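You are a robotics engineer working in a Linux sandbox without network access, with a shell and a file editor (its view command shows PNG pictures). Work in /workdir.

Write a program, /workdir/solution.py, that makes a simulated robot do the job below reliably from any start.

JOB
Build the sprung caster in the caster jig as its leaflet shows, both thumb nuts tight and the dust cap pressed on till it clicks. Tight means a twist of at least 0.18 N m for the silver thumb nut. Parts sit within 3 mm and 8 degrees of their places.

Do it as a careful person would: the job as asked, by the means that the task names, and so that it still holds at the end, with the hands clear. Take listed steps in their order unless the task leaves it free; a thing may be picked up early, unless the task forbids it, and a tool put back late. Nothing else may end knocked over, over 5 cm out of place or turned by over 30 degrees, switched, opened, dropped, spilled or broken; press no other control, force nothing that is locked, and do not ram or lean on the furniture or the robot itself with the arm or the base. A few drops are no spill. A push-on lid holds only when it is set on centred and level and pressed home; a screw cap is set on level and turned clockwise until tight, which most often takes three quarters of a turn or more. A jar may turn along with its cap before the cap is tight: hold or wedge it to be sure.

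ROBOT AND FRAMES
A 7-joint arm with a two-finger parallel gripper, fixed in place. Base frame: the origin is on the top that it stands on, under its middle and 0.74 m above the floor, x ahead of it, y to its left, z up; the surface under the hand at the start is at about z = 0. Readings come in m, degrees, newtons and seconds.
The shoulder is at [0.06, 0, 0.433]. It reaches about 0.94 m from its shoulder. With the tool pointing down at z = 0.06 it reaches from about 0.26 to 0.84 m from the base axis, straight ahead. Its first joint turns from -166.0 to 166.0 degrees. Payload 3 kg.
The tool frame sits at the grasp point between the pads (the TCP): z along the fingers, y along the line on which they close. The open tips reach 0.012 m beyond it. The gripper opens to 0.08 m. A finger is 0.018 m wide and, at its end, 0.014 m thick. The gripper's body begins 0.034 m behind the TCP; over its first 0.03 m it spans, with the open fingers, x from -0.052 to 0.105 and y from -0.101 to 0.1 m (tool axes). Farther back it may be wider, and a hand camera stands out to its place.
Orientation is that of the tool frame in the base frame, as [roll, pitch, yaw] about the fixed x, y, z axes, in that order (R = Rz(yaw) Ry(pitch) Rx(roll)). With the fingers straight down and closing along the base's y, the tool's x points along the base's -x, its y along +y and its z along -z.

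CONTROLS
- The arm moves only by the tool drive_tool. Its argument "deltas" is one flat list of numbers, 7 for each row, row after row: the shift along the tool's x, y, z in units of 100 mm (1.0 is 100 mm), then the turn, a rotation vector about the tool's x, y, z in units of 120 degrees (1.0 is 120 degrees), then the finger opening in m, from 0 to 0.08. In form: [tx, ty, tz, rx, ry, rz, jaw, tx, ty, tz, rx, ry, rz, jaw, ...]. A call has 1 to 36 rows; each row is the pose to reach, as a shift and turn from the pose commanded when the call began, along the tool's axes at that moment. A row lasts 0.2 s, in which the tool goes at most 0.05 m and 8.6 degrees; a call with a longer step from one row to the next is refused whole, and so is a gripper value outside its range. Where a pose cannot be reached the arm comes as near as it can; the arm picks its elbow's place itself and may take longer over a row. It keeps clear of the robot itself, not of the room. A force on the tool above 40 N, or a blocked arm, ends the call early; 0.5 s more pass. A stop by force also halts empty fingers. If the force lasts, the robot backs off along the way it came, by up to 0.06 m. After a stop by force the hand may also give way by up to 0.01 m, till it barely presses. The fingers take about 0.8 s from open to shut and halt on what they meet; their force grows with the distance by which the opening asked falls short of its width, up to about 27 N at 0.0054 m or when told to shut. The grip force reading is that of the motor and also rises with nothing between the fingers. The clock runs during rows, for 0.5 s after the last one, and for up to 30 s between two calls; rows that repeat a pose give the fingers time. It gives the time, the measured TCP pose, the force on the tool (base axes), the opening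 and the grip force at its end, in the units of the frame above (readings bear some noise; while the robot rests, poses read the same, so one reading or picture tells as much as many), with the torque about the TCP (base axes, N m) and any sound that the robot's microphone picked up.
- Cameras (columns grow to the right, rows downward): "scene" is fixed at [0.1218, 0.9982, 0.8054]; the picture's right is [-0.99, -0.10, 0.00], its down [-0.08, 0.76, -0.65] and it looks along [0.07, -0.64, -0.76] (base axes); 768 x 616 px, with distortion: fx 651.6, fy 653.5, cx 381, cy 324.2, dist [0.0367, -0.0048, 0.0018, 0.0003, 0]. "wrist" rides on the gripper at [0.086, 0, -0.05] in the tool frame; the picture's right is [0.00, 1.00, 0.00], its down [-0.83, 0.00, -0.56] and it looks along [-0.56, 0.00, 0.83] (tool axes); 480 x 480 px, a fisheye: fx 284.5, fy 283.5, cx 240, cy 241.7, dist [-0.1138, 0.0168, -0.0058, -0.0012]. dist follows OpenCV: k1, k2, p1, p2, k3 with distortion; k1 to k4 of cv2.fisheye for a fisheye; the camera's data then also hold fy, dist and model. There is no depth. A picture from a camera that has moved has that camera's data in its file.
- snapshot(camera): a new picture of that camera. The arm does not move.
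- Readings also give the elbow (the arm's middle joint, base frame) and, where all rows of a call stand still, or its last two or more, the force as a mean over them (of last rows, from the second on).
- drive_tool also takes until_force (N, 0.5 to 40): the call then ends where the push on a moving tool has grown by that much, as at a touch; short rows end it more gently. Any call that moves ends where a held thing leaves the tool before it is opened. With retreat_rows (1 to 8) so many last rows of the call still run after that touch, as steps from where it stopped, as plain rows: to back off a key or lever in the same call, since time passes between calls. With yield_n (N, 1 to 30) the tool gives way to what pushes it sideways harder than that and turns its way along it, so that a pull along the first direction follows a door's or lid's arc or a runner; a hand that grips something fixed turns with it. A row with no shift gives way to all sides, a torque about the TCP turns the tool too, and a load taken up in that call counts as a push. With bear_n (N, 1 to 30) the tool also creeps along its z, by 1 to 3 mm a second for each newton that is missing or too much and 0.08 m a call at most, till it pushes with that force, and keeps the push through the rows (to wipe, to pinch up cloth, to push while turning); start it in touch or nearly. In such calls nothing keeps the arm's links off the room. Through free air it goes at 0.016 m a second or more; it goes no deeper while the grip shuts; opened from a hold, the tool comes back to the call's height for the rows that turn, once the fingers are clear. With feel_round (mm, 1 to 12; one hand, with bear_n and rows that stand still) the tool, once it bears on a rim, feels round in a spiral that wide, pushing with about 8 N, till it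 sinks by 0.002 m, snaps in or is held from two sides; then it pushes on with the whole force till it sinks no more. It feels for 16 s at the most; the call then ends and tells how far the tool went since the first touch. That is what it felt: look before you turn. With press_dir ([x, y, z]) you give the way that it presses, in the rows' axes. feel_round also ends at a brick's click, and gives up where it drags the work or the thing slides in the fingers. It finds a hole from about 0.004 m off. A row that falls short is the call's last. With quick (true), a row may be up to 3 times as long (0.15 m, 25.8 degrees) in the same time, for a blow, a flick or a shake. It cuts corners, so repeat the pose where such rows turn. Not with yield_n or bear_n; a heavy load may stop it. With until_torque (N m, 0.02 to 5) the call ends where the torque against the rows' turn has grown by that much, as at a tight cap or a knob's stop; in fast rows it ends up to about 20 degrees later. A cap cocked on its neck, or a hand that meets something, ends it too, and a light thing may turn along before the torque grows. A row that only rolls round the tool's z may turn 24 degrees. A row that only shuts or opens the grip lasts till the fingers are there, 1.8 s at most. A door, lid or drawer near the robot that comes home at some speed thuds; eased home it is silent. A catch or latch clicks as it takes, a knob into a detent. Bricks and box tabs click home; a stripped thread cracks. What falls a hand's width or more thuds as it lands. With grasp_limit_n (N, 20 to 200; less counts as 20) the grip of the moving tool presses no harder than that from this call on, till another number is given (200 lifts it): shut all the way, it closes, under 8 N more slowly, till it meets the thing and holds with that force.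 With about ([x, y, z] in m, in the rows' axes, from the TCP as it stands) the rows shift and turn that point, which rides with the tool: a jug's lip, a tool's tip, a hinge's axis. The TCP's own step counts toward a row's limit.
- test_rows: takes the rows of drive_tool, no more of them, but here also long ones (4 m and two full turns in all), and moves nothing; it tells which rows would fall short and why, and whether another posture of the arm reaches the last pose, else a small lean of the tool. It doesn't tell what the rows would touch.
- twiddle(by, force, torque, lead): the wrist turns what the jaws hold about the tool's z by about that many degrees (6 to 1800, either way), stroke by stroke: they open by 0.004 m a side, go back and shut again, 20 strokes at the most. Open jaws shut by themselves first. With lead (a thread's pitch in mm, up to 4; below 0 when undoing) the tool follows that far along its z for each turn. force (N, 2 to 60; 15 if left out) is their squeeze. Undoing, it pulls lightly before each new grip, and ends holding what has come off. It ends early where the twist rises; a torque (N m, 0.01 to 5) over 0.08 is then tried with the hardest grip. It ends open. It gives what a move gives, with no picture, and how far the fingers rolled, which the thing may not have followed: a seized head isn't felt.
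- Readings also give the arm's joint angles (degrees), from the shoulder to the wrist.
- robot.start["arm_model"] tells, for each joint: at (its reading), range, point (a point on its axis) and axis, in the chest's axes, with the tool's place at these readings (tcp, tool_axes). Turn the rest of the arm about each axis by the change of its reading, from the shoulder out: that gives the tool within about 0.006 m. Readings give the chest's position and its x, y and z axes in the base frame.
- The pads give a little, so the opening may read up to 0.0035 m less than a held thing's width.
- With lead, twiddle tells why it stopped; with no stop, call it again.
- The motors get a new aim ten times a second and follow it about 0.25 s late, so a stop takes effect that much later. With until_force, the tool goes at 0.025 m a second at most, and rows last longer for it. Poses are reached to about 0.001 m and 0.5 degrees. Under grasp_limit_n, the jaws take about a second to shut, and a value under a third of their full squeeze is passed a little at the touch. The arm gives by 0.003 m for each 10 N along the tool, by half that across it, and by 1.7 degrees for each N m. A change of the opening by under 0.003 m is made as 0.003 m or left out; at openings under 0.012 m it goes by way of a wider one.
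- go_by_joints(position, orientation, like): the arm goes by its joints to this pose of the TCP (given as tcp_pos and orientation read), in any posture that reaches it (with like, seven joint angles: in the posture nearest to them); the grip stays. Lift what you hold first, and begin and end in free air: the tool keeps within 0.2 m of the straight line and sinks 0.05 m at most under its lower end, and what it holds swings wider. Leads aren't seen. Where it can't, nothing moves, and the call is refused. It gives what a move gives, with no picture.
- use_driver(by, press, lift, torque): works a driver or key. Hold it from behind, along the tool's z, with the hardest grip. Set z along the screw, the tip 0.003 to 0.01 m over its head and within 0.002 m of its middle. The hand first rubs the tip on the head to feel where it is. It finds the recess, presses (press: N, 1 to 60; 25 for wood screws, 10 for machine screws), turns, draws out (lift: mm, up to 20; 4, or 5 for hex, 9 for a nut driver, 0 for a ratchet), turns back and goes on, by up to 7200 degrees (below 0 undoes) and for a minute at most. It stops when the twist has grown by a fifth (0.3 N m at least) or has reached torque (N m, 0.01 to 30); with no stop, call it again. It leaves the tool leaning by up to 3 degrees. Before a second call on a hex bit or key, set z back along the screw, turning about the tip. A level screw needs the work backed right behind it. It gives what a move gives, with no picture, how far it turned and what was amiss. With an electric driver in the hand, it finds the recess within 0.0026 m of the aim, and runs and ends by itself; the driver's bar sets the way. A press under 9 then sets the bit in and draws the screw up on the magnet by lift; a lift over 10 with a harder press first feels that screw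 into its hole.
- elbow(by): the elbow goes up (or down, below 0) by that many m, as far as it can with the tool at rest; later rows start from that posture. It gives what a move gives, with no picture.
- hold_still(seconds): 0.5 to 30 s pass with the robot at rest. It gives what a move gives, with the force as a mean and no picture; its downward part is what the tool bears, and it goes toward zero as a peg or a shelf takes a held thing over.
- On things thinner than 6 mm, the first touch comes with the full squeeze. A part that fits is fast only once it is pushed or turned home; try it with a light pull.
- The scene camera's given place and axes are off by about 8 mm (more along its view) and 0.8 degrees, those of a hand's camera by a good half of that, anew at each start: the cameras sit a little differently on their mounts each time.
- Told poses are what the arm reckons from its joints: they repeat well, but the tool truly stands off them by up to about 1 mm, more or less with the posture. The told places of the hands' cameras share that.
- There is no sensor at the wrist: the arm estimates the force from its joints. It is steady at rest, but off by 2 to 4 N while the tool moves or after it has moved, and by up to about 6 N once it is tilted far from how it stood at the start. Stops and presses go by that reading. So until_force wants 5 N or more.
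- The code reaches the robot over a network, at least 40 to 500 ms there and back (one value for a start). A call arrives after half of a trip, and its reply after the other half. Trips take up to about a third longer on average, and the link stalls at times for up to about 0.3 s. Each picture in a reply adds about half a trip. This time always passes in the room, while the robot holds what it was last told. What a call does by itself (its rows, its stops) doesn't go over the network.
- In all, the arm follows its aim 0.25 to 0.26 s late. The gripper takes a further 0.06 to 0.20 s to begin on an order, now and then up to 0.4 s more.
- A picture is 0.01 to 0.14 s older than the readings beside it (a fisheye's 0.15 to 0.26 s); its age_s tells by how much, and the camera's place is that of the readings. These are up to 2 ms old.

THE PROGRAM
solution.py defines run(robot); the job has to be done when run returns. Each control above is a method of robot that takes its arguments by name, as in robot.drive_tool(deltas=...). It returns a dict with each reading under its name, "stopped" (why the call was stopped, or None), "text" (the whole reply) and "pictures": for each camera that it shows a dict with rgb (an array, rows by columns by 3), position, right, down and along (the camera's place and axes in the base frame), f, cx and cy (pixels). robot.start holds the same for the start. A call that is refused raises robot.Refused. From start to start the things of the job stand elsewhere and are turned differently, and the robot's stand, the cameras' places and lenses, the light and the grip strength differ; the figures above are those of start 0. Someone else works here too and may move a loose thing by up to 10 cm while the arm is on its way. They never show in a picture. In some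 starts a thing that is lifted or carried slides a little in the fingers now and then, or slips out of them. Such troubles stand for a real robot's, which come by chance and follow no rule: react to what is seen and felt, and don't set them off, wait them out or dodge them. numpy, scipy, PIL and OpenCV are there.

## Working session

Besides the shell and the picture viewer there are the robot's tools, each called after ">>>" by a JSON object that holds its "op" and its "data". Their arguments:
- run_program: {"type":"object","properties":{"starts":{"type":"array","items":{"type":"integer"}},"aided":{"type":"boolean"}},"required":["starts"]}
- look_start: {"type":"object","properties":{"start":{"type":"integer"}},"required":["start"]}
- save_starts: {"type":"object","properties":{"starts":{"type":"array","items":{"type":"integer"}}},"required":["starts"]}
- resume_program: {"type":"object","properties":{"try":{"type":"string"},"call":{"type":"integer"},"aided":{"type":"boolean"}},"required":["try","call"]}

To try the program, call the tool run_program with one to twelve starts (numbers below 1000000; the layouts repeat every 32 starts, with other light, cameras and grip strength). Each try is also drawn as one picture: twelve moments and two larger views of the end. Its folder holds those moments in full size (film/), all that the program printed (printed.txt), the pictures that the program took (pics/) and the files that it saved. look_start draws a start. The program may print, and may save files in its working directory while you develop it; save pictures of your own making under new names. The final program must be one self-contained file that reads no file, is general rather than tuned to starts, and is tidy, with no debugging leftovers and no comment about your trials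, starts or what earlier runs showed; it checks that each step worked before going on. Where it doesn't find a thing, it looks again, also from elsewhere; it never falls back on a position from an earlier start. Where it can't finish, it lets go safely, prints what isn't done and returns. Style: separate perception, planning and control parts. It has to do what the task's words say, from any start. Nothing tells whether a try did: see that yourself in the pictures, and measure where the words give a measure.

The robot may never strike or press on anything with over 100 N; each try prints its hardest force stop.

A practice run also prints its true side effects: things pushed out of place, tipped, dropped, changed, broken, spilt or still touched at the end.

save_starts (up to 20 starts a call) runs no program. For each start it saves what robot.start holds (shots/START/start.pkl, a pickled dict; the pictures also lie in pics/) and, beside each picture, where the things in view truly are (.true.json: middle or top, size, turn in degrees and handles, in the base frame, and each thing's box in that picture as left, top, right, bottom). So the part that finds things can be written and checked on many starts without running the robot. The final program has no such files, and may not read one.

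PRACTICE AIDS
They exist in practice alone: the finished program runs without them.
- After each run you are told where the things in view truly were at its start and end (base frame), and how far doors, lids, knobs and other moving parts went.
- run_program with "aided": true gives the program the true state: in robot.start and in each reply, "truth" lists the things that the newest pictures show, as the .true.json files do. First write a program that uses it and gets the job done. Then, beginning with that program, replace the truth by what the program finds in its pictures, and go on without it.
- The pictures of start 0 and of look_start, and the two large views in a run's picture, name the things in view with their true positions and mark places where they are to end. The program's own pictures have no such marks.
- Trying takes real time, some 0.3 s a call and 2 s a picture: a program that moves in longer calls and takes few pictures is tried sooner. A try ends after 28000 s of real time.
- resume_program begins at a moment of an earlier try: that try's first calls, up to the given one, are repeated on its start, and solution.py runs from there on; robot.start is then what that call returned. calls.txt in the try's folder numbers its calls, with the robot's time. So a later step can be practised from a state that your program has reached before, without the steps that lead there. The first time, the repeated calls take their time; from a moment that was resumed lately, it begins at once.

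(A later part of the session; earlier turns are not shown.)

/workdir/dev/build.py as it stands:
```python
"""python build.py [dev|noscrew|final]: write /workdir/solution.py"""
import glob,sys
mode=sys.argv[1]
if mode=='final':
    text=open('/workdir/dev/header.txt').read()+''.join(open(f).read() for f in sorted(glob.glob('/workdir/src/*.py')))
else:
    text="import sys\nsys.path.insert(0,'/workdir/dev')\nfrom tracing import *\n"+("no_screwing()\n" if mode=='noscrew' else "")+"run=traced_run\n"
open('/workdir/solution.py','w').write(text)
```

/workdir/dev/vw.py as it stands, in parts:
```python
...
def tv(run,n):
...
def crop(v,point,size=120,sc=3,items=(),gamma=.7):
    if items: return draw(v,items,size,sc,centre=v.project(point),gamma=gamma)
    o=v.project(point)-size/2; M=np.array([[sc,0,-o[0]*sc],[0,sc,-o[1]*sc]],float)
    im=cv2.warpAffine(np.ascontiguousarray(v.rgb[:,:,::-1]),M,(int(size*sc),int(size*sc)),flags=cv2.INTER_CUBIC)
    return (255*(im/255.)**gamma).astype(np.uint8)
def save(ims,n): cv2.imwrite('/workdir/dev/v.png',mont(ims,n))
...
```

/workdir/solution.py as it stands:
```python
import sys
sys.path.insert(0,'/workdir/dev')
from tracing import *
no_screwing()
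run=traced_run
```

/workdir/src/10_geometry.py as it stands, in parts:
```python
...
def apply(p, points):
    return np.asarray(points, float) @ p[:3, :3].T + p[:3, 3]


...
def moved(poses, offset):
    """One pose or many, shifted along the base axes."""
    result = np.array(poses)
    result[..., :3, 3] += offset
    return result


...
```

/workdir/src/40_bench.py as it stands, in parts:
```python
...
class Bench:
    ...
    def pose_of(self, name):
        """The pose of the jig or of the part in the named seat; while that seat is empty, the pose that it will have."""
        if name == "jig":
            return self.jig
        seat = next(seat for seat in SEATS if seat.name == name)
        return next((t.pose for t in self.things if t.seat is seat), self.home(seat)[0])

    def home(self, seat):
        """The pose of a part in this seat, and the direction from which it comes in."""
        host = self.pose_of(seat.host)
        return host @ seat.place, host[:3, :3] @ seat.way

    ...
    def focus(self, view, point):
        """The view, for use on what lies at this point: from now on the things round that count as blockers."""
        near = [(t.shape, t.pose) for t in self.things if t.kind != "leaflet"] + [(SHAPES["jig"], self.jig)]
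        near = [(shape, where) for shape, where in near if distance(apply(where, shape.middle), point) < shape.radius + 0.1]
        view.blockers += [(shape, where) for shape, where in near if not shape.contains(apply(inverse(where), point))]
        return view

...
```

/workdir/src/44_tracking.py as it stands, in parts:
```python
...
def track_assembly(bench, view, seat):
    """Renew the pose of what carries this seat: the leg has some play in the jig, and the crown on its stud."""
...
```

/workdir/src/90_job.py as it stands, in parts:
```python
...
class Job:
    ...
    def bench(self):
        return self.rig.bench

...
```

```bash
cd /workdir/dev; grep -h '^30 ' plan.txt p1.txt; cat ../src/67_hauls.py; cat t_why.py; cat ../src/55_clearance.py
```

```text
30 crown:park(p40d5,t0)p0d5 c0.6; plain leg:**NONE0** at [0.17  0.207 0.021]; axle nut:park(p10d5,t0)p0d5 c0.6 4s
30 crown:park(p40d5,t0)p0d5 c0.6; plain leg:1s**NONE0** at [0.17  0.207 0.021]; axle nut:park(p10d5,t0)p0d5 c0.6 7s


# =============================================================================
# Planning: pulling a kitting board to where a part on it can be reached, and back
# =============================================================================

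class Haul:
    """The grip on a board's peg or rail, and the board's motions (in the base frame) that follow from the hand's shifts."""

    def __init__(self, grip, shifts, motions):
        self.grip, self.shifts, self.motions = grip, shifts, motions


class HaulPlanner:
    """A rail holds the board's heading. About a peg it swivels, and swings after the hand like a trailer."""

    STEP, MOST_STEPS, MOST_TURN, FRICTION_RADIUS = 0.015, 14, 50, 0.119

    def __init__(self, kinematics, bench, board):
        self.kinematics, self.bench, self.board = kinematics, bench, board
        self.cargo = [board] + bench.riders(board)
        self.others = Obstacles(bench, self.cargo)
        self.origin = bench.hauled_from.get(board.kind, board.pose)
        points = [apply(t.pose, t.shape.points) for t in self.cargo[1:]]
        edge = np.column_stack([divided(board.shape.bodies[0][1][:96:24, :2], [60]), np.zeros(240)])
        self.outline = np.vstack([apply(board.pose, edge)] + [p[::5] for p in points])
        self.ground = Relief(bench.jig, self.others.solids, 0.004, 0, self.outline[:, 2].max() + 0.003)

    def _handles(self):
        """For each peg and rail that the hand can take: its place, the best grips and their costs, and how it steers the board."""
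        pegs = [((*peg, 12), 12, range(0, 360, 15), True) for peg in PEGS[self.board.kind]]
        rails = [((x, y, 12), 8, (0, 180), False) for x in RAILS[self.board.kind] for y in (-95, -55)]
        for spot, width, closings, swivels in pegs + rails:
            options = [Grip(moved(hand_pose(np.array(spot) * MM, closing - 90, pitch) @ shift(z=-0.012),
                                  UP * 0.0093 * abs(np.sin(np.radians(pitch)))), width, 0, "handle")
                       for closing in closings for pitch in (0, -15, 15, -25, 25)]
            tools = self.board.pose @ np.array([grip.tool for grip in options])
            costs = rate_approach(self.kinematics, Obstacles(self.bench), tools, options[0].wide, 0.0)
            best = cheapest(costs)[:12]
            lever = np.hypot(*spot[:2]) * MM
            if len(best):
                steering = 1 / (lever + self.FRICTION_RADIUS ** 2 / lever) if swivels else 0.0
                yield apply(self.board.pose, np.array(spot) * MM), [options[k] for k in best], costs[best], steering

    @staticmethod
    def _motions(handle, states):
        """A state is the handle's shift in x and y and the board's turn about it (radians)."""
        motions = np.tile(np.eye(4), (len(states), 1, 1))
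        motions[:, :3, :3] = Rotation.from_rotvec(np.outer(states[:, 2], UP)).as_matrix()
        return moved(motions, handle + states * [1, 1, 0] - motions[:, :3, :3] @ handle)

    def _hits(self, motions):
        points = self.outline @ motions[:, :3, :3].transpose(0, 2, 1) + motions[:, None, :3, 3]
        return (self.ground.under(points) > 0).sum(1)

    def strayed(self, motions):
        """How far the board would be from where it first lay, and by how many degrees it would be turned."""
        poses = inverse(self.origin) @ motions @ self.board.pose
        return np.linalg.norm(poses[..., :3, 3], axis=-1), np.abs(heading(poses[..., :3, 0]))

    @property
    def is_astray(self):
        gap, angle = self.strayed(np.eye(4))
        return gap > 0.03 or angle > 15

    def _ways(self, handle, tools, opening, steering):
        """Ever longer clear ways as rows of states, and for each of them which of the tool poses can follow it."""
        ways, usable, seen = np.zeros((1, 1, 3)), np.ones((1, len(tools)), bool), set()
        hits, steps = self._hits(np.eye(4)[None]), circle(self.STEP, count=16)
        for _ in range(self.MOST_STEPS):
            parent = np.repeat(np.arange(len(ways)), len(steps))
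            step, states = np.tile(steps, (len(ways), 1)), ways[parent, -1]
            lever = unit(self._motions(handle, states)[:, :2, :2] @ (handle - self.board.pose[:3, 3])[:2])
            states = states + np.column_stack([step, steering * (lever[:, 0] * step[:, 1] - lever[:, 1] * step[:, 0])])
            motions = self._motions(handle, states)
            new_hits = self._hits(motions)
            cells = [tuple(cell) for cell in np.round(states / [0.008, 0.008, 0.05])]
            free = np.flatnonzero((new_hits <= hits[parent]) & (self.strayed(motions)[1] < self.MOST_TURN))
            fresh = np.array(list({cells[k]: k for k in free if cells[k] not in seen}.values()), int)
            seen.update(cells[k] for k in fresh)
            hands = moved(np.broadcast_to(tools, (len(fresh), *tools.shape)), states[fresh, None] * [1, 1, 0])
            usable = usable[parent[fresh]] & (self.others.headroom(hands, opening, FAIR) > 0).reshape(-1, len(tools))
            fresh, usable = fresh[usable.any(1)], usable[usable.any(1)]
            if len(fresh) == 0:
                return
            ways, hits = np.concatenate([ways[parent[fresh]], states[fresh, None]], 1), new_hits[fresh]
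            yield ways, usable

    def _hauls(self, rate):
        """Hauls, the best first; rate gives a cost for each of the board's motions."""
        options = []
        for handle, grips_, grip_costs, steering in self._handles():
            tools = self.board.pose @ np.array([grip.tool for grip in grips_])
            for ways, usable in self._ways(handle, tools, grips_[0].wide, steering):
                effort = 0.3 * ways.shape[1]
                if options and effort + grip_costs[0] / 2 > min(option[0] for option in options):
                    break
                costs = rate(self._motions(handle, ways[:, -1]))[:, None] + np.where(usable, grip_costs / 2 + effort, np.inf)
                rows, columns = np.unravel_index(cheapest(costs.ravel())[:60], costs.shape)
                strain = self.others.strain(self.kinematics, moved(tools[columns], ways[rows, -1] * [1, 1, 0]))
                options += [(costs[r, c] + more / 2, Haul(grips_[c], ways[r] * [1, 1, 0], self._motions(handle, ways[r])))
                            for r, c, more in zip(rows, columns, strain) if np.isfinite(more)]
        return [haul for _, haul in sorted(options, key=lambda option: option[0])]

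    def uncovering(self, thing):
        """Hauls after which the hand can take this part off the board."""
        options = [(where @ grip.tool, grip) for where in alike_poses(thing.kind, thing.pose) for grip in grips(thing.kind)]
        tools, wide = np.array([tool for tool, _ in options]), np.array([grip.wide for _, grip in options])
        free = np.flatnonzero(angle_between(tools[:, :3, 2], -UP) < 42)
        free = free[Obstacles(self.bench, only=self.cargo).headroom(tools[free], wide[free], TIGHT) > -1e-4]
        free = free[np.argsort([options[k][1].cost for k in free], kind="stable")]
        free = free[np.unique(np.round(tools[free, :3, :3].reshape(-1, 9) * 2.5), axis=0, return_index=True)[1]]

        def rate(motions):
            costs = rate_approach(self.kinematics, self.others, (motions[:, None] @ tools[free]).reshape(-1, 4, 4),
                                  np.tile(wide[free], len(motions)), 0.0)
            return costs.reshape(len(motions), -1).min(1, initial=np.inf)

        return self._hauls(rate)

    def returning(self):
        """Hauls that bring the board nearer to where it first lay."""
        def rate(motions):
            costs, now = (gap / 0.01 + angle / 8 for gap, angle in (self.strayed(motions), self.strayed(np.eye(4))))
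            return np.where(costs < now - 0.5, costs, np.inf)

        return self._hauls(rate)
from t_plan import *
def upto(b,name):
    for seat in SEATS:
        if seat.name==name: return b.loose(seat.kind)[0],seat
        th=b.loose(seat.kind)[0]; th.pose=b.home(seat)[0]; th.seat=seat
def name(shape): return next((k for k,v in SHAPES.items() if v is shape),{id(FIXTURE_SHAPE):'fixture',id(WALL_SHAPE):'wall',id(STAND_SHAPE):'stand'}.get(id(shape)))
def culprit(b,tool,opening):
    R=Relief(b.jig,b.solids(),*TIGHT); q=hand_points(round(opening,3)); P=apply(tool,q); k=(P[:,2]-R.under(P)).argmin(); best=(0,'floor')
    for s in b.solids():
        h=Relief(b.jig,[s],*TIGHT).under(P[k])
        if h>best[0]+1e-4 and h>.0016: best=(h,name(s[0]))
    return best[1],(q[k]*1000).round().astype(int).tolist(),(P[k]*1000).round().astype(int).tolist()
if __name__=='__main__':
  for a in sys.argv[1:]:
    s,nm=a.split(':'); b,kin=bench_for(int(s)); th,seat=upto(b,next(x.name for x in SEATS if x.name.startswith(nm)))
    O=Obstacles(b); opts=[(w,g) for w in alike_poses(th.kind,th.pose) for g in grips(th.kind)]
    T=np.array([w@g.tool for w,g in opts]); ok=np.isfinite(awkwardness(kin,T)); opts=[o for o,k in zip(opts,ok) if k]; T=T[ok]
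    room=O.headroom(T,[g.wide for _,g in opts],TIGHT); ik=np.isfinite(kin.solve(T)[:,0]); ik2=np.isfinite(kin.solve(moved(T,way_in(T)*HOVER))[:,0]); st=np.isfinite(O.strain(kin,T))
    print(f'{a}: at {th.middle.round(3)} jig{apply(inverse(b.jig),th.middle)[:2].round(3)} r{distance(th.middle[:2],kin.shoulder[:2]):.3f} n{len(T)} free{(room>-1e-4).sum()} ik{ik.sum()} both{(ik&(room>-1e-4)).sum()} +hover{(ik&ik2&(room>-1e-4)).sum()} +arm{(st&(room>-1e-4)).sum()}')
    seen=set()
    for k in sorted(np.flatnonzero(ik&ik2),key=lambda k:-room[k]):
        c=culprit(b,T[k],opts[k][1].wide)
        if c[0] in seen: continue
        seen.add(c[0]); print(f'    {sty(opts[k][1])} twist{kin.twist(T[k]):.0f} room{room[k]*1000:.1f} {c}')
        if len(seen)>1 or room[k]<-.01: break


# =============================================================================
# Planning: keeping clear of things
# =============================================================================

# Margins are the gaps to be kept beside things and above them.
BARE, CLOSE, TIGHT = (0.0, 0.0), (0.0005, 0.0005), (0.002, 0.0015)
FAIR, ROOMY, WIDE = (0.004, 0.0015), (0.007, 0.0015), (0.012, 0.015)
HAND_POINTS = np.vstack([block_surface(block, 7 if block[5] > -100 else 20) for block in HAND_BODY]
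                        + [apply(CAMERA_HOUSING[1], block_surface(CAMERA_HOUSING[0], 7))])
ARM_BALL = 0.075 * unit([(x, y, z) for x in range(-2, 3) for y in range(-2, 3) for z in (-2, -1, 0)])


@lru_cache(64)
def hand_points(opening):
    """Points all over the hand, in the tool's frame."""
    return np.vstack([HAND_POINTS] + [block_surface(block, 4) for block in finger_blocks(opening)])


class Obstacles:
    """Everything that the arm must keep off. Since all of it is a relief, the way straight up is always free."""

    def __init__(self, bench, without=(), only=None):
        self.bench = bench
        self.solids = bench.solids(without) if only is None else [(t.shape, t.pose, 0.0) for t in only]
        self.relief = lru_cache(None)(lambda margin: Relief(bench.jig, self.solids, *margin))

    def headroom(self, tools, opening, margin, load=None):
        """How far the hand, and a load given as points in its frame, could sink from each pose and still keep the margin."""
        tools = np.reshape(tools, (-1, 4, 4))
        openings, room = np.broadcast_to(opening, len(tools)), np.zeros(len(tools))
        for opening in np.unique(openings):
            points = hand_points(round(opening, 3))
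            points = points if load is None else np.vstack([points, load])
            room[openings == opening] = self.relief(margin).headroom(tools[openings == opening], points)
        return room

    def strain(self, kinematics, tools):
        """A cost for the arm's posture at each pose: infinite if it is out of reach or the forearm would touch something."""
        joints = kinematics.solve(tools)
        _, points, _ = kinematics.chain(np.nan_to_num(joints))
        spine = points[:, 5:6] + np.array([[0], [0.15], [0.3]]) * (points[:, 3:4] - points[:, 5:6])
        skin = spine[:, :, None] + ARM_BALL
        over_stand = np.linalg.norm(skin[..., :2], axis=-1) < 0.18
        clear = ((skin[..., 2] > self.relief(WIDE).under(skin)) | over_stand).all((1, 2))
        cost = (joints[:, 2] / np.radians(50)) ** 2 + (joints[:, 4] / np.radians(60)) ** 2
        return np.where(clear & np.isfinite(cost), cost, np.inf)
```

View /workdir/shots/30/pics/000_scene.png

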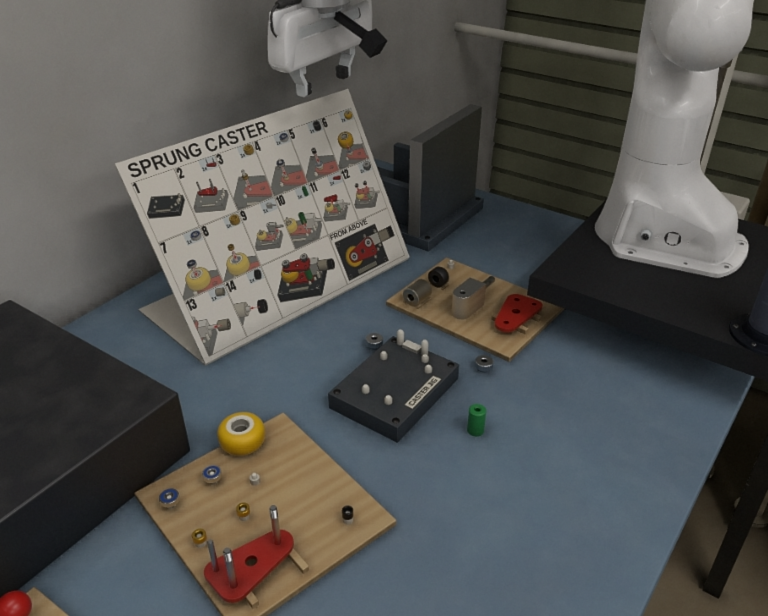

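```bash
cd /workdir/dev; python build.py noscrew
```

```text
(no output)
```

>>> {"op": "run_program", "data": {"starts": [164,168,178,184,161,163]}}

```text
start 164: the simulator could not run this start; take another

start 168: the simulator could not run this start; take another

start 178: the simulator could not run this start; take another

start 184: the program did not end by itself; ended at 274 s after 186 calls; force stops 0; side effects: none; picture: runs/039_start184/film.png
truly, at the start (base frame, m): studded fork leg middle [0.571, -0.007, 0.032], turned 144.0 degrees; plain fork leg middle [0.203, -0.099, 0.021], turned -130.0 degrees; gold axle spacer middle [0.574, 0.365, 0.022], turned -115.0 degrees; blue-sealed bearing middle [0.637, 0.336, 0.022], turned -115.0 degrees; gold axle spacer middle [0.551, 0.315, 0.022], turned -115.0 degrees; blue-sealed bearing middle [0.614, 0.286, 0.022], turned -115.0 degrees; black crush tube middle [0.441, 0.27, 0.023], turned -115.0 degrees; yellow urethane wheel middle [0.494, 0.187, 0.022], turned 160.0 degrees; green bumper middle [0.499, -0.11, 0.02], turned 31.0 degrees; fork crown middle [0.258, -0.141, 0.03], turned 71.0 degrees; stem barrel middle [0.348, -0.15, 0.026], turned -144.0 degrees; silver thumb nut middle [0.338, 0.014, 0.008], turned 155.0 degrees; silver thumb nut middle [0.253, -0.263, 0.012], turned 59.0 degrees; black dust cap middle [0.31, -0.195, 0.026], turned 56.0 degrees; caster leaflet middle [0.635, -0.246, 0.133], turned -147.0 degrees; narrow caster kitting board middle [0.256, -0.143, 0.012], turned -130.0 degrees
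truly, at the end (base frame, m): studded fork leg middle [0.44, 0.044, 0.06], turned -134.0 degrees; plain fork leg middle [0.203, -0.099, 0.021], turned -130.0 degrees; gold axle spacer middle [0.573, 0.365, 0.022], turned -115.0 degrees; blue-sealed bearing middle [0.637, 0.336, 0.022], turned -115.0 degrees; yellow urethane wheel middle [0.494, 0.187, 0.022], turned 160.0 degrees; green bumper middle [0.499, -0.11, 0.02], turned 31.0 degrees; silver thumb nut middle [0.319, 0.203, 0.008], turned -168.0 degrees; silver thumb nut middle [0.253, -0.263, 0.012], turned 59.0 degrees; wide caster kitting board middle [0.54, 0.293, 0.012], turned -115.0 degrees; orange toggle link middle [0.764, 0.474, 0.022], turned -135.0 degrees; red ball grip middle [0.865, 0.327, 0.037], turned -135.0 degrees; grey brake cover middle [0.813, 0.424, 0.021], turned -135.0 degrees; narrow caster kitting board middle [0.256, -0.143, 0.012], turned -130.0 degrees; second brake kitting board middle [0.849, 0.431, 0.012], turned -135.0 degrees; caster leaflet middle [0.635, -0.246, 0.133], turned -147.0 degrees

start 161: the simulator could not run this start; take another

start 163: the simulator could not run this start; take another
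```

```bash
cd /workdir/runs; ls | tail -8; ls 039_start184 | head -30; tail -5 039_start184/log.txt; cat 039_start184/printed.txt | tail; free -m; dmesg 2>/dev/null | tail -5; cat /sys/fs/cgroup/memory.max /sys/fs/cgroup/memory.events /sys/fs/cgroup/memory.peak 2>/dev/null; ps aux --sort=-rss | head -8; df -h /workdir | tail -1
```

```text
038_start138
038_start145
039_start161
039_start163
039_start164
039_start168
039_start178
039_start184
calls.txt
ck00.pkl
ck01.pkl
ck02.pkl
ck03.pkl
ck04.pkl
film
film.png
log.txt
pics
printed.txt
solution.py
v002.pkl
v005.pkl
v008.pkl
v011.pkl
v014.pkl
v017.pkl
v020.pkl
v024.pkl
v027.pkl
v030.pkl
v034.pkl
v038.pkl
v041.pkl
v044.pkl
v048.pkl
v053.pkl
v057.pkl
v060.pkl
[174 t258] track_assembly v174 d[-0.3  0.  -0. ] r[-0.  -0.   0.2] T 
[174 t258] gap_in_seat crush tube v174 gap -0.3 d[ 0.1 -0.2 -0.3] r[ 0. -0.  0.] s0.67 
[174 t258] ===== wheel real 611 cpu 37
[180 t265] inspect wheel v177,180 d[-0.8 -0.6 -0.3] r[  17.7   40.3 -115.9] at [494.4 186.9  21.8] tilt 21 steady False s0.77 (15s)
[183 t270] track wheel v177,180,183 True d[ 0.1 -0.   0.2] r[ 0.4  0.2 -1.3] s0.78 
               total        used        free      shared  buff/cache   available
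Mem:            3984         341        3662          13         204        3643
Swap:              0           0           0
USER       PID %CPU %MEM    VSZ   RSS TTY      STAT START   TIME COMMAND
root         1  0.3  0.3  67492 14828 ?        S<Ll 09:50   1:59 /process_api --firecracker-init --addr 0.0.0.0:2024 --max-ws-buffer-size 32768 --block-local-connections --log-vsock-port 5002 --control-vsock-port 5001 --listen-vsock-port 2024 --tcp-readiness-only --auth-required
agent     7514  0.0  0.1   7112  4232 ?        R    18:53   0:00 ps aux --sort=-rss
agent      447  0.0  0.0   6144  3384 ?        Ss   09:50   0:00 bash /dev/fd/3
agent     7499  0.0  0.0   6144  3376 ?        S    18:53   0:00 bash /dev/fd/3
agent     7515  0.0  0.0   7696  3320 ?        S    18:53   0:00 head -8
agent     7500  0.0  0.0   5884  2952 ?        S    18:53   0:00 bash /dev/fd/3
/dev/vda        252G  3.3G   78G   4% /
```

```bash
cd /workdir/runs; for s in 161 163 164 168 178 184; do echo "== $s: $(ls 039_start$s | wc -l) files"; grep '=====' 039_start$s/log.txt | tr '\n' ';' | cut -c1-700; echo; tail -2 039_start$s/log.txt | cut -c1-200; stat -c '%y' 039_start$s/log.txt; cat 039_start$s/printed.txt 2>/dev/null | tail -3; done
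```

```text
== 161: 75 files
[48 t66] ===== studded leg real 170 cpu 19;[77 t120] ===== lower spacer real 275 cpu 23;[101 t153] ===== lower bearing real 363 cpu 26;[125 t188] ===== crush tube real 450 cpu 29;[149 t220] ===== wheel real 548 cpu 33;[178 t293] ===== upper bearing real 1813 cpu 192;[202 t358] ===== upper spacer real 1872 cpu 195;[227 t390] ===== crown real 1915 cpu 197;

[238 t403] track_in_hand v238 d[ 0.1 -0.7 -0. ] r[-0.2 -0.  -0.2] s0.65 
[238 t403] grasp crown True style (((22, 0, 28), 270), -10, 5) w29.9 twist 139 lean 10 (10s)
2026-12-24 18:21:54.187847354 +0000
== 163: 79 files
[46 t57] ===== studded leg real 152 cpu 20;[72 t111] ===== lower spacer real 254 cpu 25;[97 t146] ===== lower bearing real 340 cpu 28;[121 t180] ===== crush tube real 429 cpu 31;[145 t212] ===== wheel real 510 cpu 35;[173 t315] ===== upper bearing real 1760 cpu 222;[230 t422] ===== upper spacer real 1844 cpu 230;

[246 t441] track_assembly v246 d[-0.1 -0.2 -0. ] r[-0.  0. -0.] T 
[250 t449] push upper spacer True gap 3.9 short 4 twist 30 F[-2.4  0.3  2.5] (8s)
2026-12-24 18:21:52.767847418 +0000
upper bearing: the arm stopped on its way: stopped in row 4: the held thing left the tool; the commanded pose is now the measured one
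upper bearing: the bearing has slipped out of the fingers
== 164: 74 files
[63 t100] ===== studded leg real 210 cpu 22;[89 t140] ===== lower spacer real 306 cpu 28;[113 t174] ===== lower bearing real 390 cpu 31;[137 t209] ===== crush tube real 470 cpu 34;[161 t243] ===== wheel real 555 cpu 38;[188 t313] ===== upper bearing real 1795 cpu 202;

[230 t377] grasp bearing True style rough w20.7 twist 24 lean 0 (13s)
[235 t382] _look_at_load v235 d[ 0.  -0.   0.7] r[ 0.  -0.1 -0. ] s0.76 (1865s)
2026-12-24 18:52:58.687763621 +0000
nut: the nut is not where it was
upper bearing: the upper bearing doesn't go home
== 168: 76 files
[42 t47] ===== studded leg real 134 cpu 18;[68 t98] ===== lower spacer real 240 cpu 23;[92 t131] ===== lower bearing real 319 cpu 25;[116 t165] ===== crush tube real 403 cpu 28;[140 t198] ===== wheel real 497 cpu 32;[167 t238] ===== upper bearing real 602 cpu 37;[191 t299] ===== upper spacer real 1853 cpu 206;

[239 t358] drive stopped in row 9: the force on the tool changed by as much as was aske F[1.2 0.6 3.4] w13.5 {'until_force': 8.0}  [] (1868s)
[239 t358] push upper spacer False gap 26.5 short 4 twist 16 F[1.2 0.6 3.4] (1868s)
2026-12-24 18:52:58.615763624 +0000
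upper spacer: the upper spacer doesn't go home
== 178: 68 files
[42 t61] ===== studded leg real 151 cpu 17;[69 t131] ===== lower spacer real 303 cpu 21;[93 t171] ===== lower bearing real 401 cpu 24;[117 t212] ===== crush tube real 501 cpu 28;[141 t252] ===== wheel real 596 cpu 31;[169 t334] ===== upper bearing real 1856 cpu 201;[193 t375] ===== upper spacer real 1900 cpu 203;

[209 t399] _look_at_load v209 d[-0.   0.2 -0.2] r[ 0.  0. -0.] s0.73 
[209 t399] track_assembly v209 d[ 0.  -0.4 -0. ] r[-0.  0. -0.] T (1864s)
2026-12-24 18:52:58.691763621 +0000
== 184: 62 files
[75 t116] ===== studded leg real 262 cpu 23;[102 t153] ===== lower spacer real 346 cpu 27;[126 t187] ===== lower bearing real 435 cpu 30;[150 t223] ===== crush tube real 527 cpu 34;[174 t258] ===== wheel real 611 cpu 37;

[180 t265] inspect wheel v177,180 d[-0.8 -0.6 -0.3] r[  17.7   40.3 -115.9] at [494.4 186.9  21.8] tilt 21 steady False s0.77 (15s)
[183 t270] track wheel v177,180,183 True d[ 0.1 -0.   0.2] r[ 0.4  0.2 -1.3] s0.78 
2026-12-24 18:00:16.407905636 +0000
```

```bash
cd /workdir/dev; grep -n "lru_cache\|cached_property" ../src/*.py; cat ed.py; cat ../src/25_hand_view.py; sed -n 1,20p ../src/10_geometry.py
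```

```text
../src/10_geometry.py:2:from functools import cached_property, lru_cache
../src/15_models.py:125:@lru_cache(None)
../src/40_bench.py:171:    @lru_cache(200)
../src/42_finding.py:19:@lru_cache(16)
../src/42_finding.py:69:@lru_cache(None)
../src/42_finding.py:80:@lru_cache(None)
../src/55_clearance.py:15:@lru_cache(64)
../src/55_clearance.py:27:        self.relief = lru_cache(None)(lambda margin: Relief(bench.jig, self.solids, *margin))
../src/60_routes.py:47:@lru_cache(None)
../src/65_grips.py:39:@lru_cache(None)
../src/65_grips.py:166:    @cached_property
../src/65_grips.py:207:    @cached_property
import glob
def ed(prefix,*pairs):
    p=glob.glob(f'/workdir/src/{prefix}*')[0] if prefix[0].isdigit() else prefix; s=open(p).read()
    for a,b in zip(pairs[::2],pairs[1::2]):
        assert s.count(a)==1,(s.count(a),a[:80]); s=s.replace(a,b)
    open(p,'w').write(s)
def cut(prefix,first,last,new):
    """replace from the start of `first` up to (not including) `last`; last=None: to the end"""
    p=glob.glob(f'/workdir/src/{prefix}*')[0]; s=open(p).read(); assert s.count(first)==1,first
    i=s.index(first); j=len(s) if last is None else s.index(last,i+1); open(p,'w').write(s[:i]+new+s[j:])


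def hand_view(picture, tool, opening, correction):
    """A picture of the hand's camera, with the lens's black rim and the gripper marked as not the bench."""
    view = View(picture, correction)
    rows, columns = np.indices(view.usable.shape)
    pixels = np.stack([columns, rows], -1)[::4, ::4]
    sight = view.ray(pixels)
    in_tool = sight @ tool[:3, :3]
    eye = apply(inverse(tool), view.eye)
    on_body = (eye[2] + 0.032) * -in_tool[..., 0] + (eye[0] - 0.023) * in_tool[..., 2] < 0
    lit = sight @ view.pose[:3, 2] > np.cos(np.radians(57))
    view.usable &= cv2.resize((lit & ~on_body).astype(np.uint8), view.usable.shape[::-1], interpolation=cv2.INTER_NEAREST)
    view.blockers.append((block_shape(finger_blocks(opening - 0.001)), tool))
    view.tool = tool
    return view


def calibrate(views, guess):
    """How the hand's camera truly sits on its mount, and the jig's exact pose, from several views of the jig."""
    def jig_at(values):
        return shift(*(guess[:3, 3] * [1, 1, 0] + values[6:9])) @ turn("z", heading(guess[:3, 0]) + np.degrees(values[9]))

    def in_camera(values, view):
        return inverse(view.told @ nudge(values[:6])) @ jig_at(values)

    spread = np.array([0.006] * 3 + [0.015] * 3 + [0.03, 0.03, 0.00015, 0.05])
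    marks = np.vstack([corners[:1] for _, corners in SHAPES["jig"].bodies])
    sightings = [view.project(apply(find_jig(view, guess, 0.04, 10)[0], marks)) for view in views]

    def misses(values):
        pixels = [view.pixel_of(apply(in_camera(values, view), marks)) for view in views]
        return np.append(np.subtract(pixels, sightings), values / spread)

    rough = least_squares(misses, np.zeros(10), x_scale=spread, loss="soft_l1").x
    fine, support = solve_edges(SHAPES["jig"], views, lambda v, view: in_camera(rough + v, view), spread, (5, 4, 3, 2, 2, 2))
    return nudge((rough + fine)[:6]), jig_at(rough + fine), support
from copy import copy
from functools import cached_property, lru_cache
from itertools import chain, islice

import cv2
import numpy as np
from scipy import ndimage
from scipy.optimize import least_squares
from scipy.spatial import ConvexHull
from scipy.spatial.transform import Rotation

MM = 0.001
UP = np.array([0.0, 0.0, 1.0])


# =============================================================================
# Geometry: poses are 4 x 4 matrices, lengths are metres, angles are degrees
# =============================================================================

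def unit(v):
```

```bash
cd /workdir/dev; W=170 ./lg 039_start164 '===== upper bearing' 40 | grep -v -e track_board; echo; W=170 ./lg 039_start168 '===== wheel' 60 | grep -v -e '\] track ' -e track_in_hand -e track_board
```

```text
[188 t313] ===== upper bearing real 1795 cpu 202
[191 t317] track bearing v191 True d[-0. -0. -0.] r[0. -0. -0.] s0.87 
[191 t317] inspect bearing v191 d[0.7 -0.7 -0.] r[0. -0. -0.] at [680. 303.4 21.5] steady True s0.86 
[194 t322] track bearing v191,194 True d[-0.4 -0.1 -0.3] r[-0. -0. -0.1] s0.48 
[197 t326] track bearing v191,194,197 True d[0.1 -0.1 -0.3] r[0.1 -0.1 0.2] s0.51 
[199 t328] track_in_hand v199 d[-0.3 0. -0.] r[-0.1 0. -0.] s0.45 
[199 t328] grasp bearing True style ('across', 0, 11.5) w20.7 twist -65 lean 0 (10s)
[204 t335] _look_at_load v204 d[-0. -1.2 0.3] r[-0.1 -0.1 -0.] s0.75 
[204 t335] track_assembly v204 d[-0.1 -0.1 0.] r[0. 0. -0.1] T 
[208 t344] push upper bearing True gap 8.3 short 9 twist 20 F[-0.2 -0.7 0.9] 
[212 t347] track_assembly v212 d[-0.8 -1.1 0.] r[0. 0. 0.] T 
[212 t347] gap_in_seat upper bearing v212 gap 7.7 d[0.2 0. 7.7] r[-0. 0.1 0.1] s0.56 
[215 t352] gap_in_seat upper bearing v212,215 gap 7.4 d[0.3 0.3 7.4] r[-0.1 0. 0.1] s0.57 
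[222 t361] inspect bearing v218,222 d[0.1 0.1 0.] r[-1.4 1.2 1.5] at [425.8 175.8 69.5] tilt 2 steady False s0.68 
[225 t370] track bearing v218,222,225 True d[0.2 0. -0.1] r[0.2 0.7 0.3] s0.62 
[228 t375] track bearing v218,222,225,228 True d[-0.2 -0.2 0.4] r[0.1 0.8 0.5] s0.62 
[230 t377] track_in_hand v230 d[0. -1.3 0.] r[0. -0. -0.] s0.61 
[230 t377] grasp bearing True style rough w20.7 twist 24 lean 0 (13s)
[235 t382] _look_at_load v235 d[0. -0. 0.7] r[0. -0.1 -0.] s0.76 (1865s)

[140 t198] ===== wheel real 497 cpu 32
[146 t205] inspect wheel v143,146 d[-0.1 -0.5 0.] r[0. 0. 0.4] at [587.6 329.1 14.8] steady True s0.79 (19s)
[154 t215] grasp wheel True style ('across', 0, 5) w57.1 twist 89 lean 1 (26s)
[159 t221] _look_at_load v159 d[0.1 1.3 0.4] r[-0.2 0.3 0.] s0.64 
[159 t221] track_assembly v159 d[0. -0. 0.] r[0. 0. -0.2] T 
[163 t233] push wheel True gap 0.7 short 0 twist 18 F[-1.7 -1.7 5.2] (27s)
[167 t238] track_assembly v167 d[0.1 0.4 0.] r[-0. -0. -0.2] T 
[167 t238] gap_in_seat wheel v167 gap 0.4 d[-0.1 -0.4 0.4] r[-0.1 -0. 0.1] s0.76 
[167 t238] ===== upper bearing real 602 cpu 37
[170 t241] inspect bearing v170 d[0.1 1.1 -0.] r[0.1 -0.1 0.1] at [269.1 259.6 21.5] steady True s0.89 
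[178 t251] grasp bearing True style ('across', 0, 11.5) w20.5 twist 22 lean 0 (21s)
[183 t256] _look_at_load v183 d[0. 0.5 -0.2] r[0. 0.3 -0.] s0.68 (1167s)
[183 t256] track_assembly v183 d[0.3 -0. 0.1] r[-0. 0.1 -0.] T 
[187 t295] push upper bearing True gap 8.2 short 9 twist 17 F[1.2 -1.7 2.5] (12s)
[191 t299] track_assembly v191 d[-0.2 -0. 0.1] r[0. 0.1 0.1] T 
[191 t299] gap_in_seat upper bearing v191 gap -0.7 d[-0.2 0. -0.7] r[0. 0. 0.] s0.49 
[191 t299] ===== upper spacer real 1853 cpu 206
[194 t302] inspect spacer v194 d[0.2 0. -0.] r[0. -0. -0.] at [284.3 191.4 22.] steady True s0.78 
[202 t311] grasp spacer True style ('across', 10, 8) w13.9 twist 28 lean 10 (9s)
[207 t317] _look_at_load v207 d[0. -0. 0.1] r[-0. -0.4 -0.] s0.66 
[207 t317] track_assembly v207 d[0.1 -0.2 0.] r[0. 0. -0.] T 
[211 t325] push upper spacer True gap 5.8 short 6 twist 17 F[1.1 -0.3 2.5] (10s)
[215 t329] track_assembly v215 d[-0.1 0.6 0.] r[0. 0. -0.3] T 
[215 t329] gap_in_seat upper spacer v215 gap 3.0 d[-0. 0. 3.] r[0. -0. 0.] s0.51 
[218 t334] gap_in_seat upper spacer v215,218 gap 2.5 d[0. -0.4 2.5] r[-0. 0. 0.1] s0.47 
[224 t340] inspect spacer v221,224 d[-1.2 -0.9 0.9] r[-7.1 6.7 1.1] at [526.1 227.2 72.5] tilt 10 steady False s0.51 
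[232 t349] grasp spacer True style ('across', -10, 10) w13.5 twist 20 lean 1 (11s)
[237 t354] _look_at_load v237 d[-0. 0.2 -0.6] r[0.1 -0. -0.] s0.51 
[237 t354] track_assembly v237 d[-1.1 -0.8 0.] r[-0. -0.1 -0.1] T 
[239 t358] drive force@9 F[1.2 0.6 3.4] w13.5 {'until_force': 8.0}  (1868s)
[239 t358] push upper spacer False gap 26.5 short 4 twist 16 F[1.2 0.6 3.4] (1868s)
```

```bash
cd /workdir/dev; cat > a.py <<'E'
from vw import *
ims=[]
for run,ns in (('039_start164',(204,212,215,222)),('039_start168',(183,191,215,218))):
    for n in ns:
        v=tv(run,n); p=apply(v.bench.pose_of('wheel'),[0,0,.018])
        ims.append(crop(v,p,120,3)); cv2.putText(ims[-1],str(n),(4,14),0,.5,(0,255,255),1)
save(ims,4)
E
python a.py; sed -n 1,125p ../src/15_models.py | grep -n -i -A3 -e wheel -e bearing -e tube -e spacer | head -70
```

```text
68:def tube_profile(radius, length, chamfer, pieces=2):
69-    heights = np.linspace(chamfer - length / 2, length / 2 - chamfer, pieces + 1)
70-    side = [(radius, z, 0.6 * (k in (0, pieces))) for k, z in enumerate(heights)]
71-    return [(radius - chamfer, -length / 2, 0), *side, (radius - chamfer, length / 2, 0)]
--
80:def wheel_shape():
81-    half = [(21.7, 14.8), (25.8, 12), (28.6, 7)]
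82-    profile = [(r, -z, 0) for r, z in half] + [(29, 0, 0)] + [(r, z, 0) for r, z in half[::-1]]
83-    return round_shape(profile, [(17.3, 1), (11.2, 1)], count=32)
--
106:    "spacer": round_shape(tube_profile(7.25, 7.8, 0.35), [(4.3, 1)]),
107:    "bearing": round_shape(tube_profile(10.85, 7, 0.1), [(4.15, 0.6), (6.2, 1), (9.3, 1)]),
108:    "tube": round_shape(tube_profile(6.25, 9.9, 0.4), [(4.3, 0.4)]),
109:    "wheel": wheel_shape(),
110:    "bumper": round_shape(tube_profile(10.9, 39, 1.4, 8), [(4.7, 0.7)]),
111-    "nut": nut_shape(),
112:    "barrel": round_shape(tube_profile(15.95, 36, 0.9, 8), [(7.35, 0.7)]),
113-    "cap": round_shape(CAP_PROFILE, [(6.5, 0.4)], open_top=False),
114-    "wide board": board_shape("wide board", 209.4, 229.4),
115-    "narrow board": board_shape("narrow board", 169.4, 229.4,
--
119:ROUND = ("spacer", "bearing", "tube", "wheel", "bumper", "nut", "barrel", "cap")
120:END_FOR_END = {kind: turn("x", 180) for kind in ("spacer", "bearing", "tube", "wheel", "bumper", "barrel")}
121-END_FOR_END["crown"] = shift(z=0.04) @ turn("x", 180)
122-BALANCE_POINT = {"studded leg": (39, 4, 11), "plain leg": (37, 3, 3), "crown": (19, 0, 20), "nut": (0, 0, 1.7)}
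123-
```

View /workdir/dev/v.png

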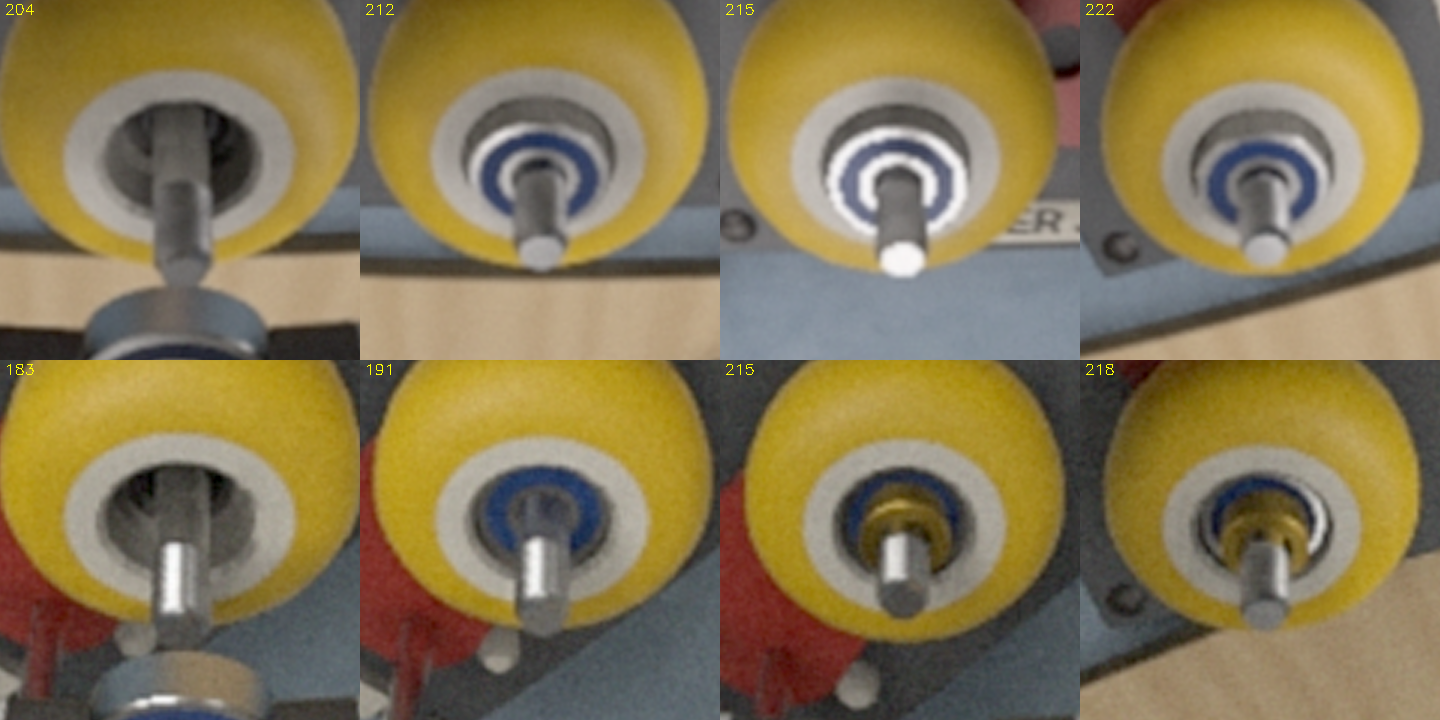

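```bash
cd /workdir/dev; cat > a.py <<'E'
from vw import *
ims=[]; run='039_start168'
for n,kind,name in ((191,'bearing','upper bearing'),(215,'spacer','upper spacer'),(218,'spacer','upper spacer'),(221,'spacer','upper spacer')):
    v=tv(run,n); b=v.bench; seat=next(s for s in SEATS if s.name==name)
    b.things=[t for t in b.things if t.seat is not None]
    track_assembly(b,v,seat); H=b.home(seat)[0]; p=apply(b.pose_of('wheel'),[0,0,.018])
    v0=copy(v); v0.blockers=list(v.blockers); b.focus(v,H[:3,3])
    print(n,[round(fit(SHAPES[kind],[v],moved(H,UP*g*MM),(.4,.4,.05,.3,.3,2),(3,2,2),slack=.2)[1],2) for g in range(-2,9)])
    for g in (0,3):
        ims.append(crop(v,p,72,5,[(SHAPES[kind],moved(H,UP*g*MM)),(SHAPES['wheel'],b.pose_of('wheel'))])); cv2.putText(ims[-1],f'{n} g{g}',(4,14),0,.5,(0,255,255),1)
save(ims,4)
E
python a.py
```

```text
191 [0.43, 0.44, 0.44, 0.42, 0.31, 0.26, 0.3, 0.29, 0.32, 0.35, 0.3]
215 [0.54, 0.39, 0.4, 0.45, 0.49, 0.51, 0.49, 0.47, 0.29, 0.33, 0.33]
218 [0.25, 0.36, 0.5, 0.4, 0.4, 0.46, 0.38, 0.41, 0.45, 0.39, 0.36]
221 [0.52, 0.58, 0.65, 0.64, 0.62, 0.64, 0.64, 0.63, 0.62, 0.61, 0.62]
```

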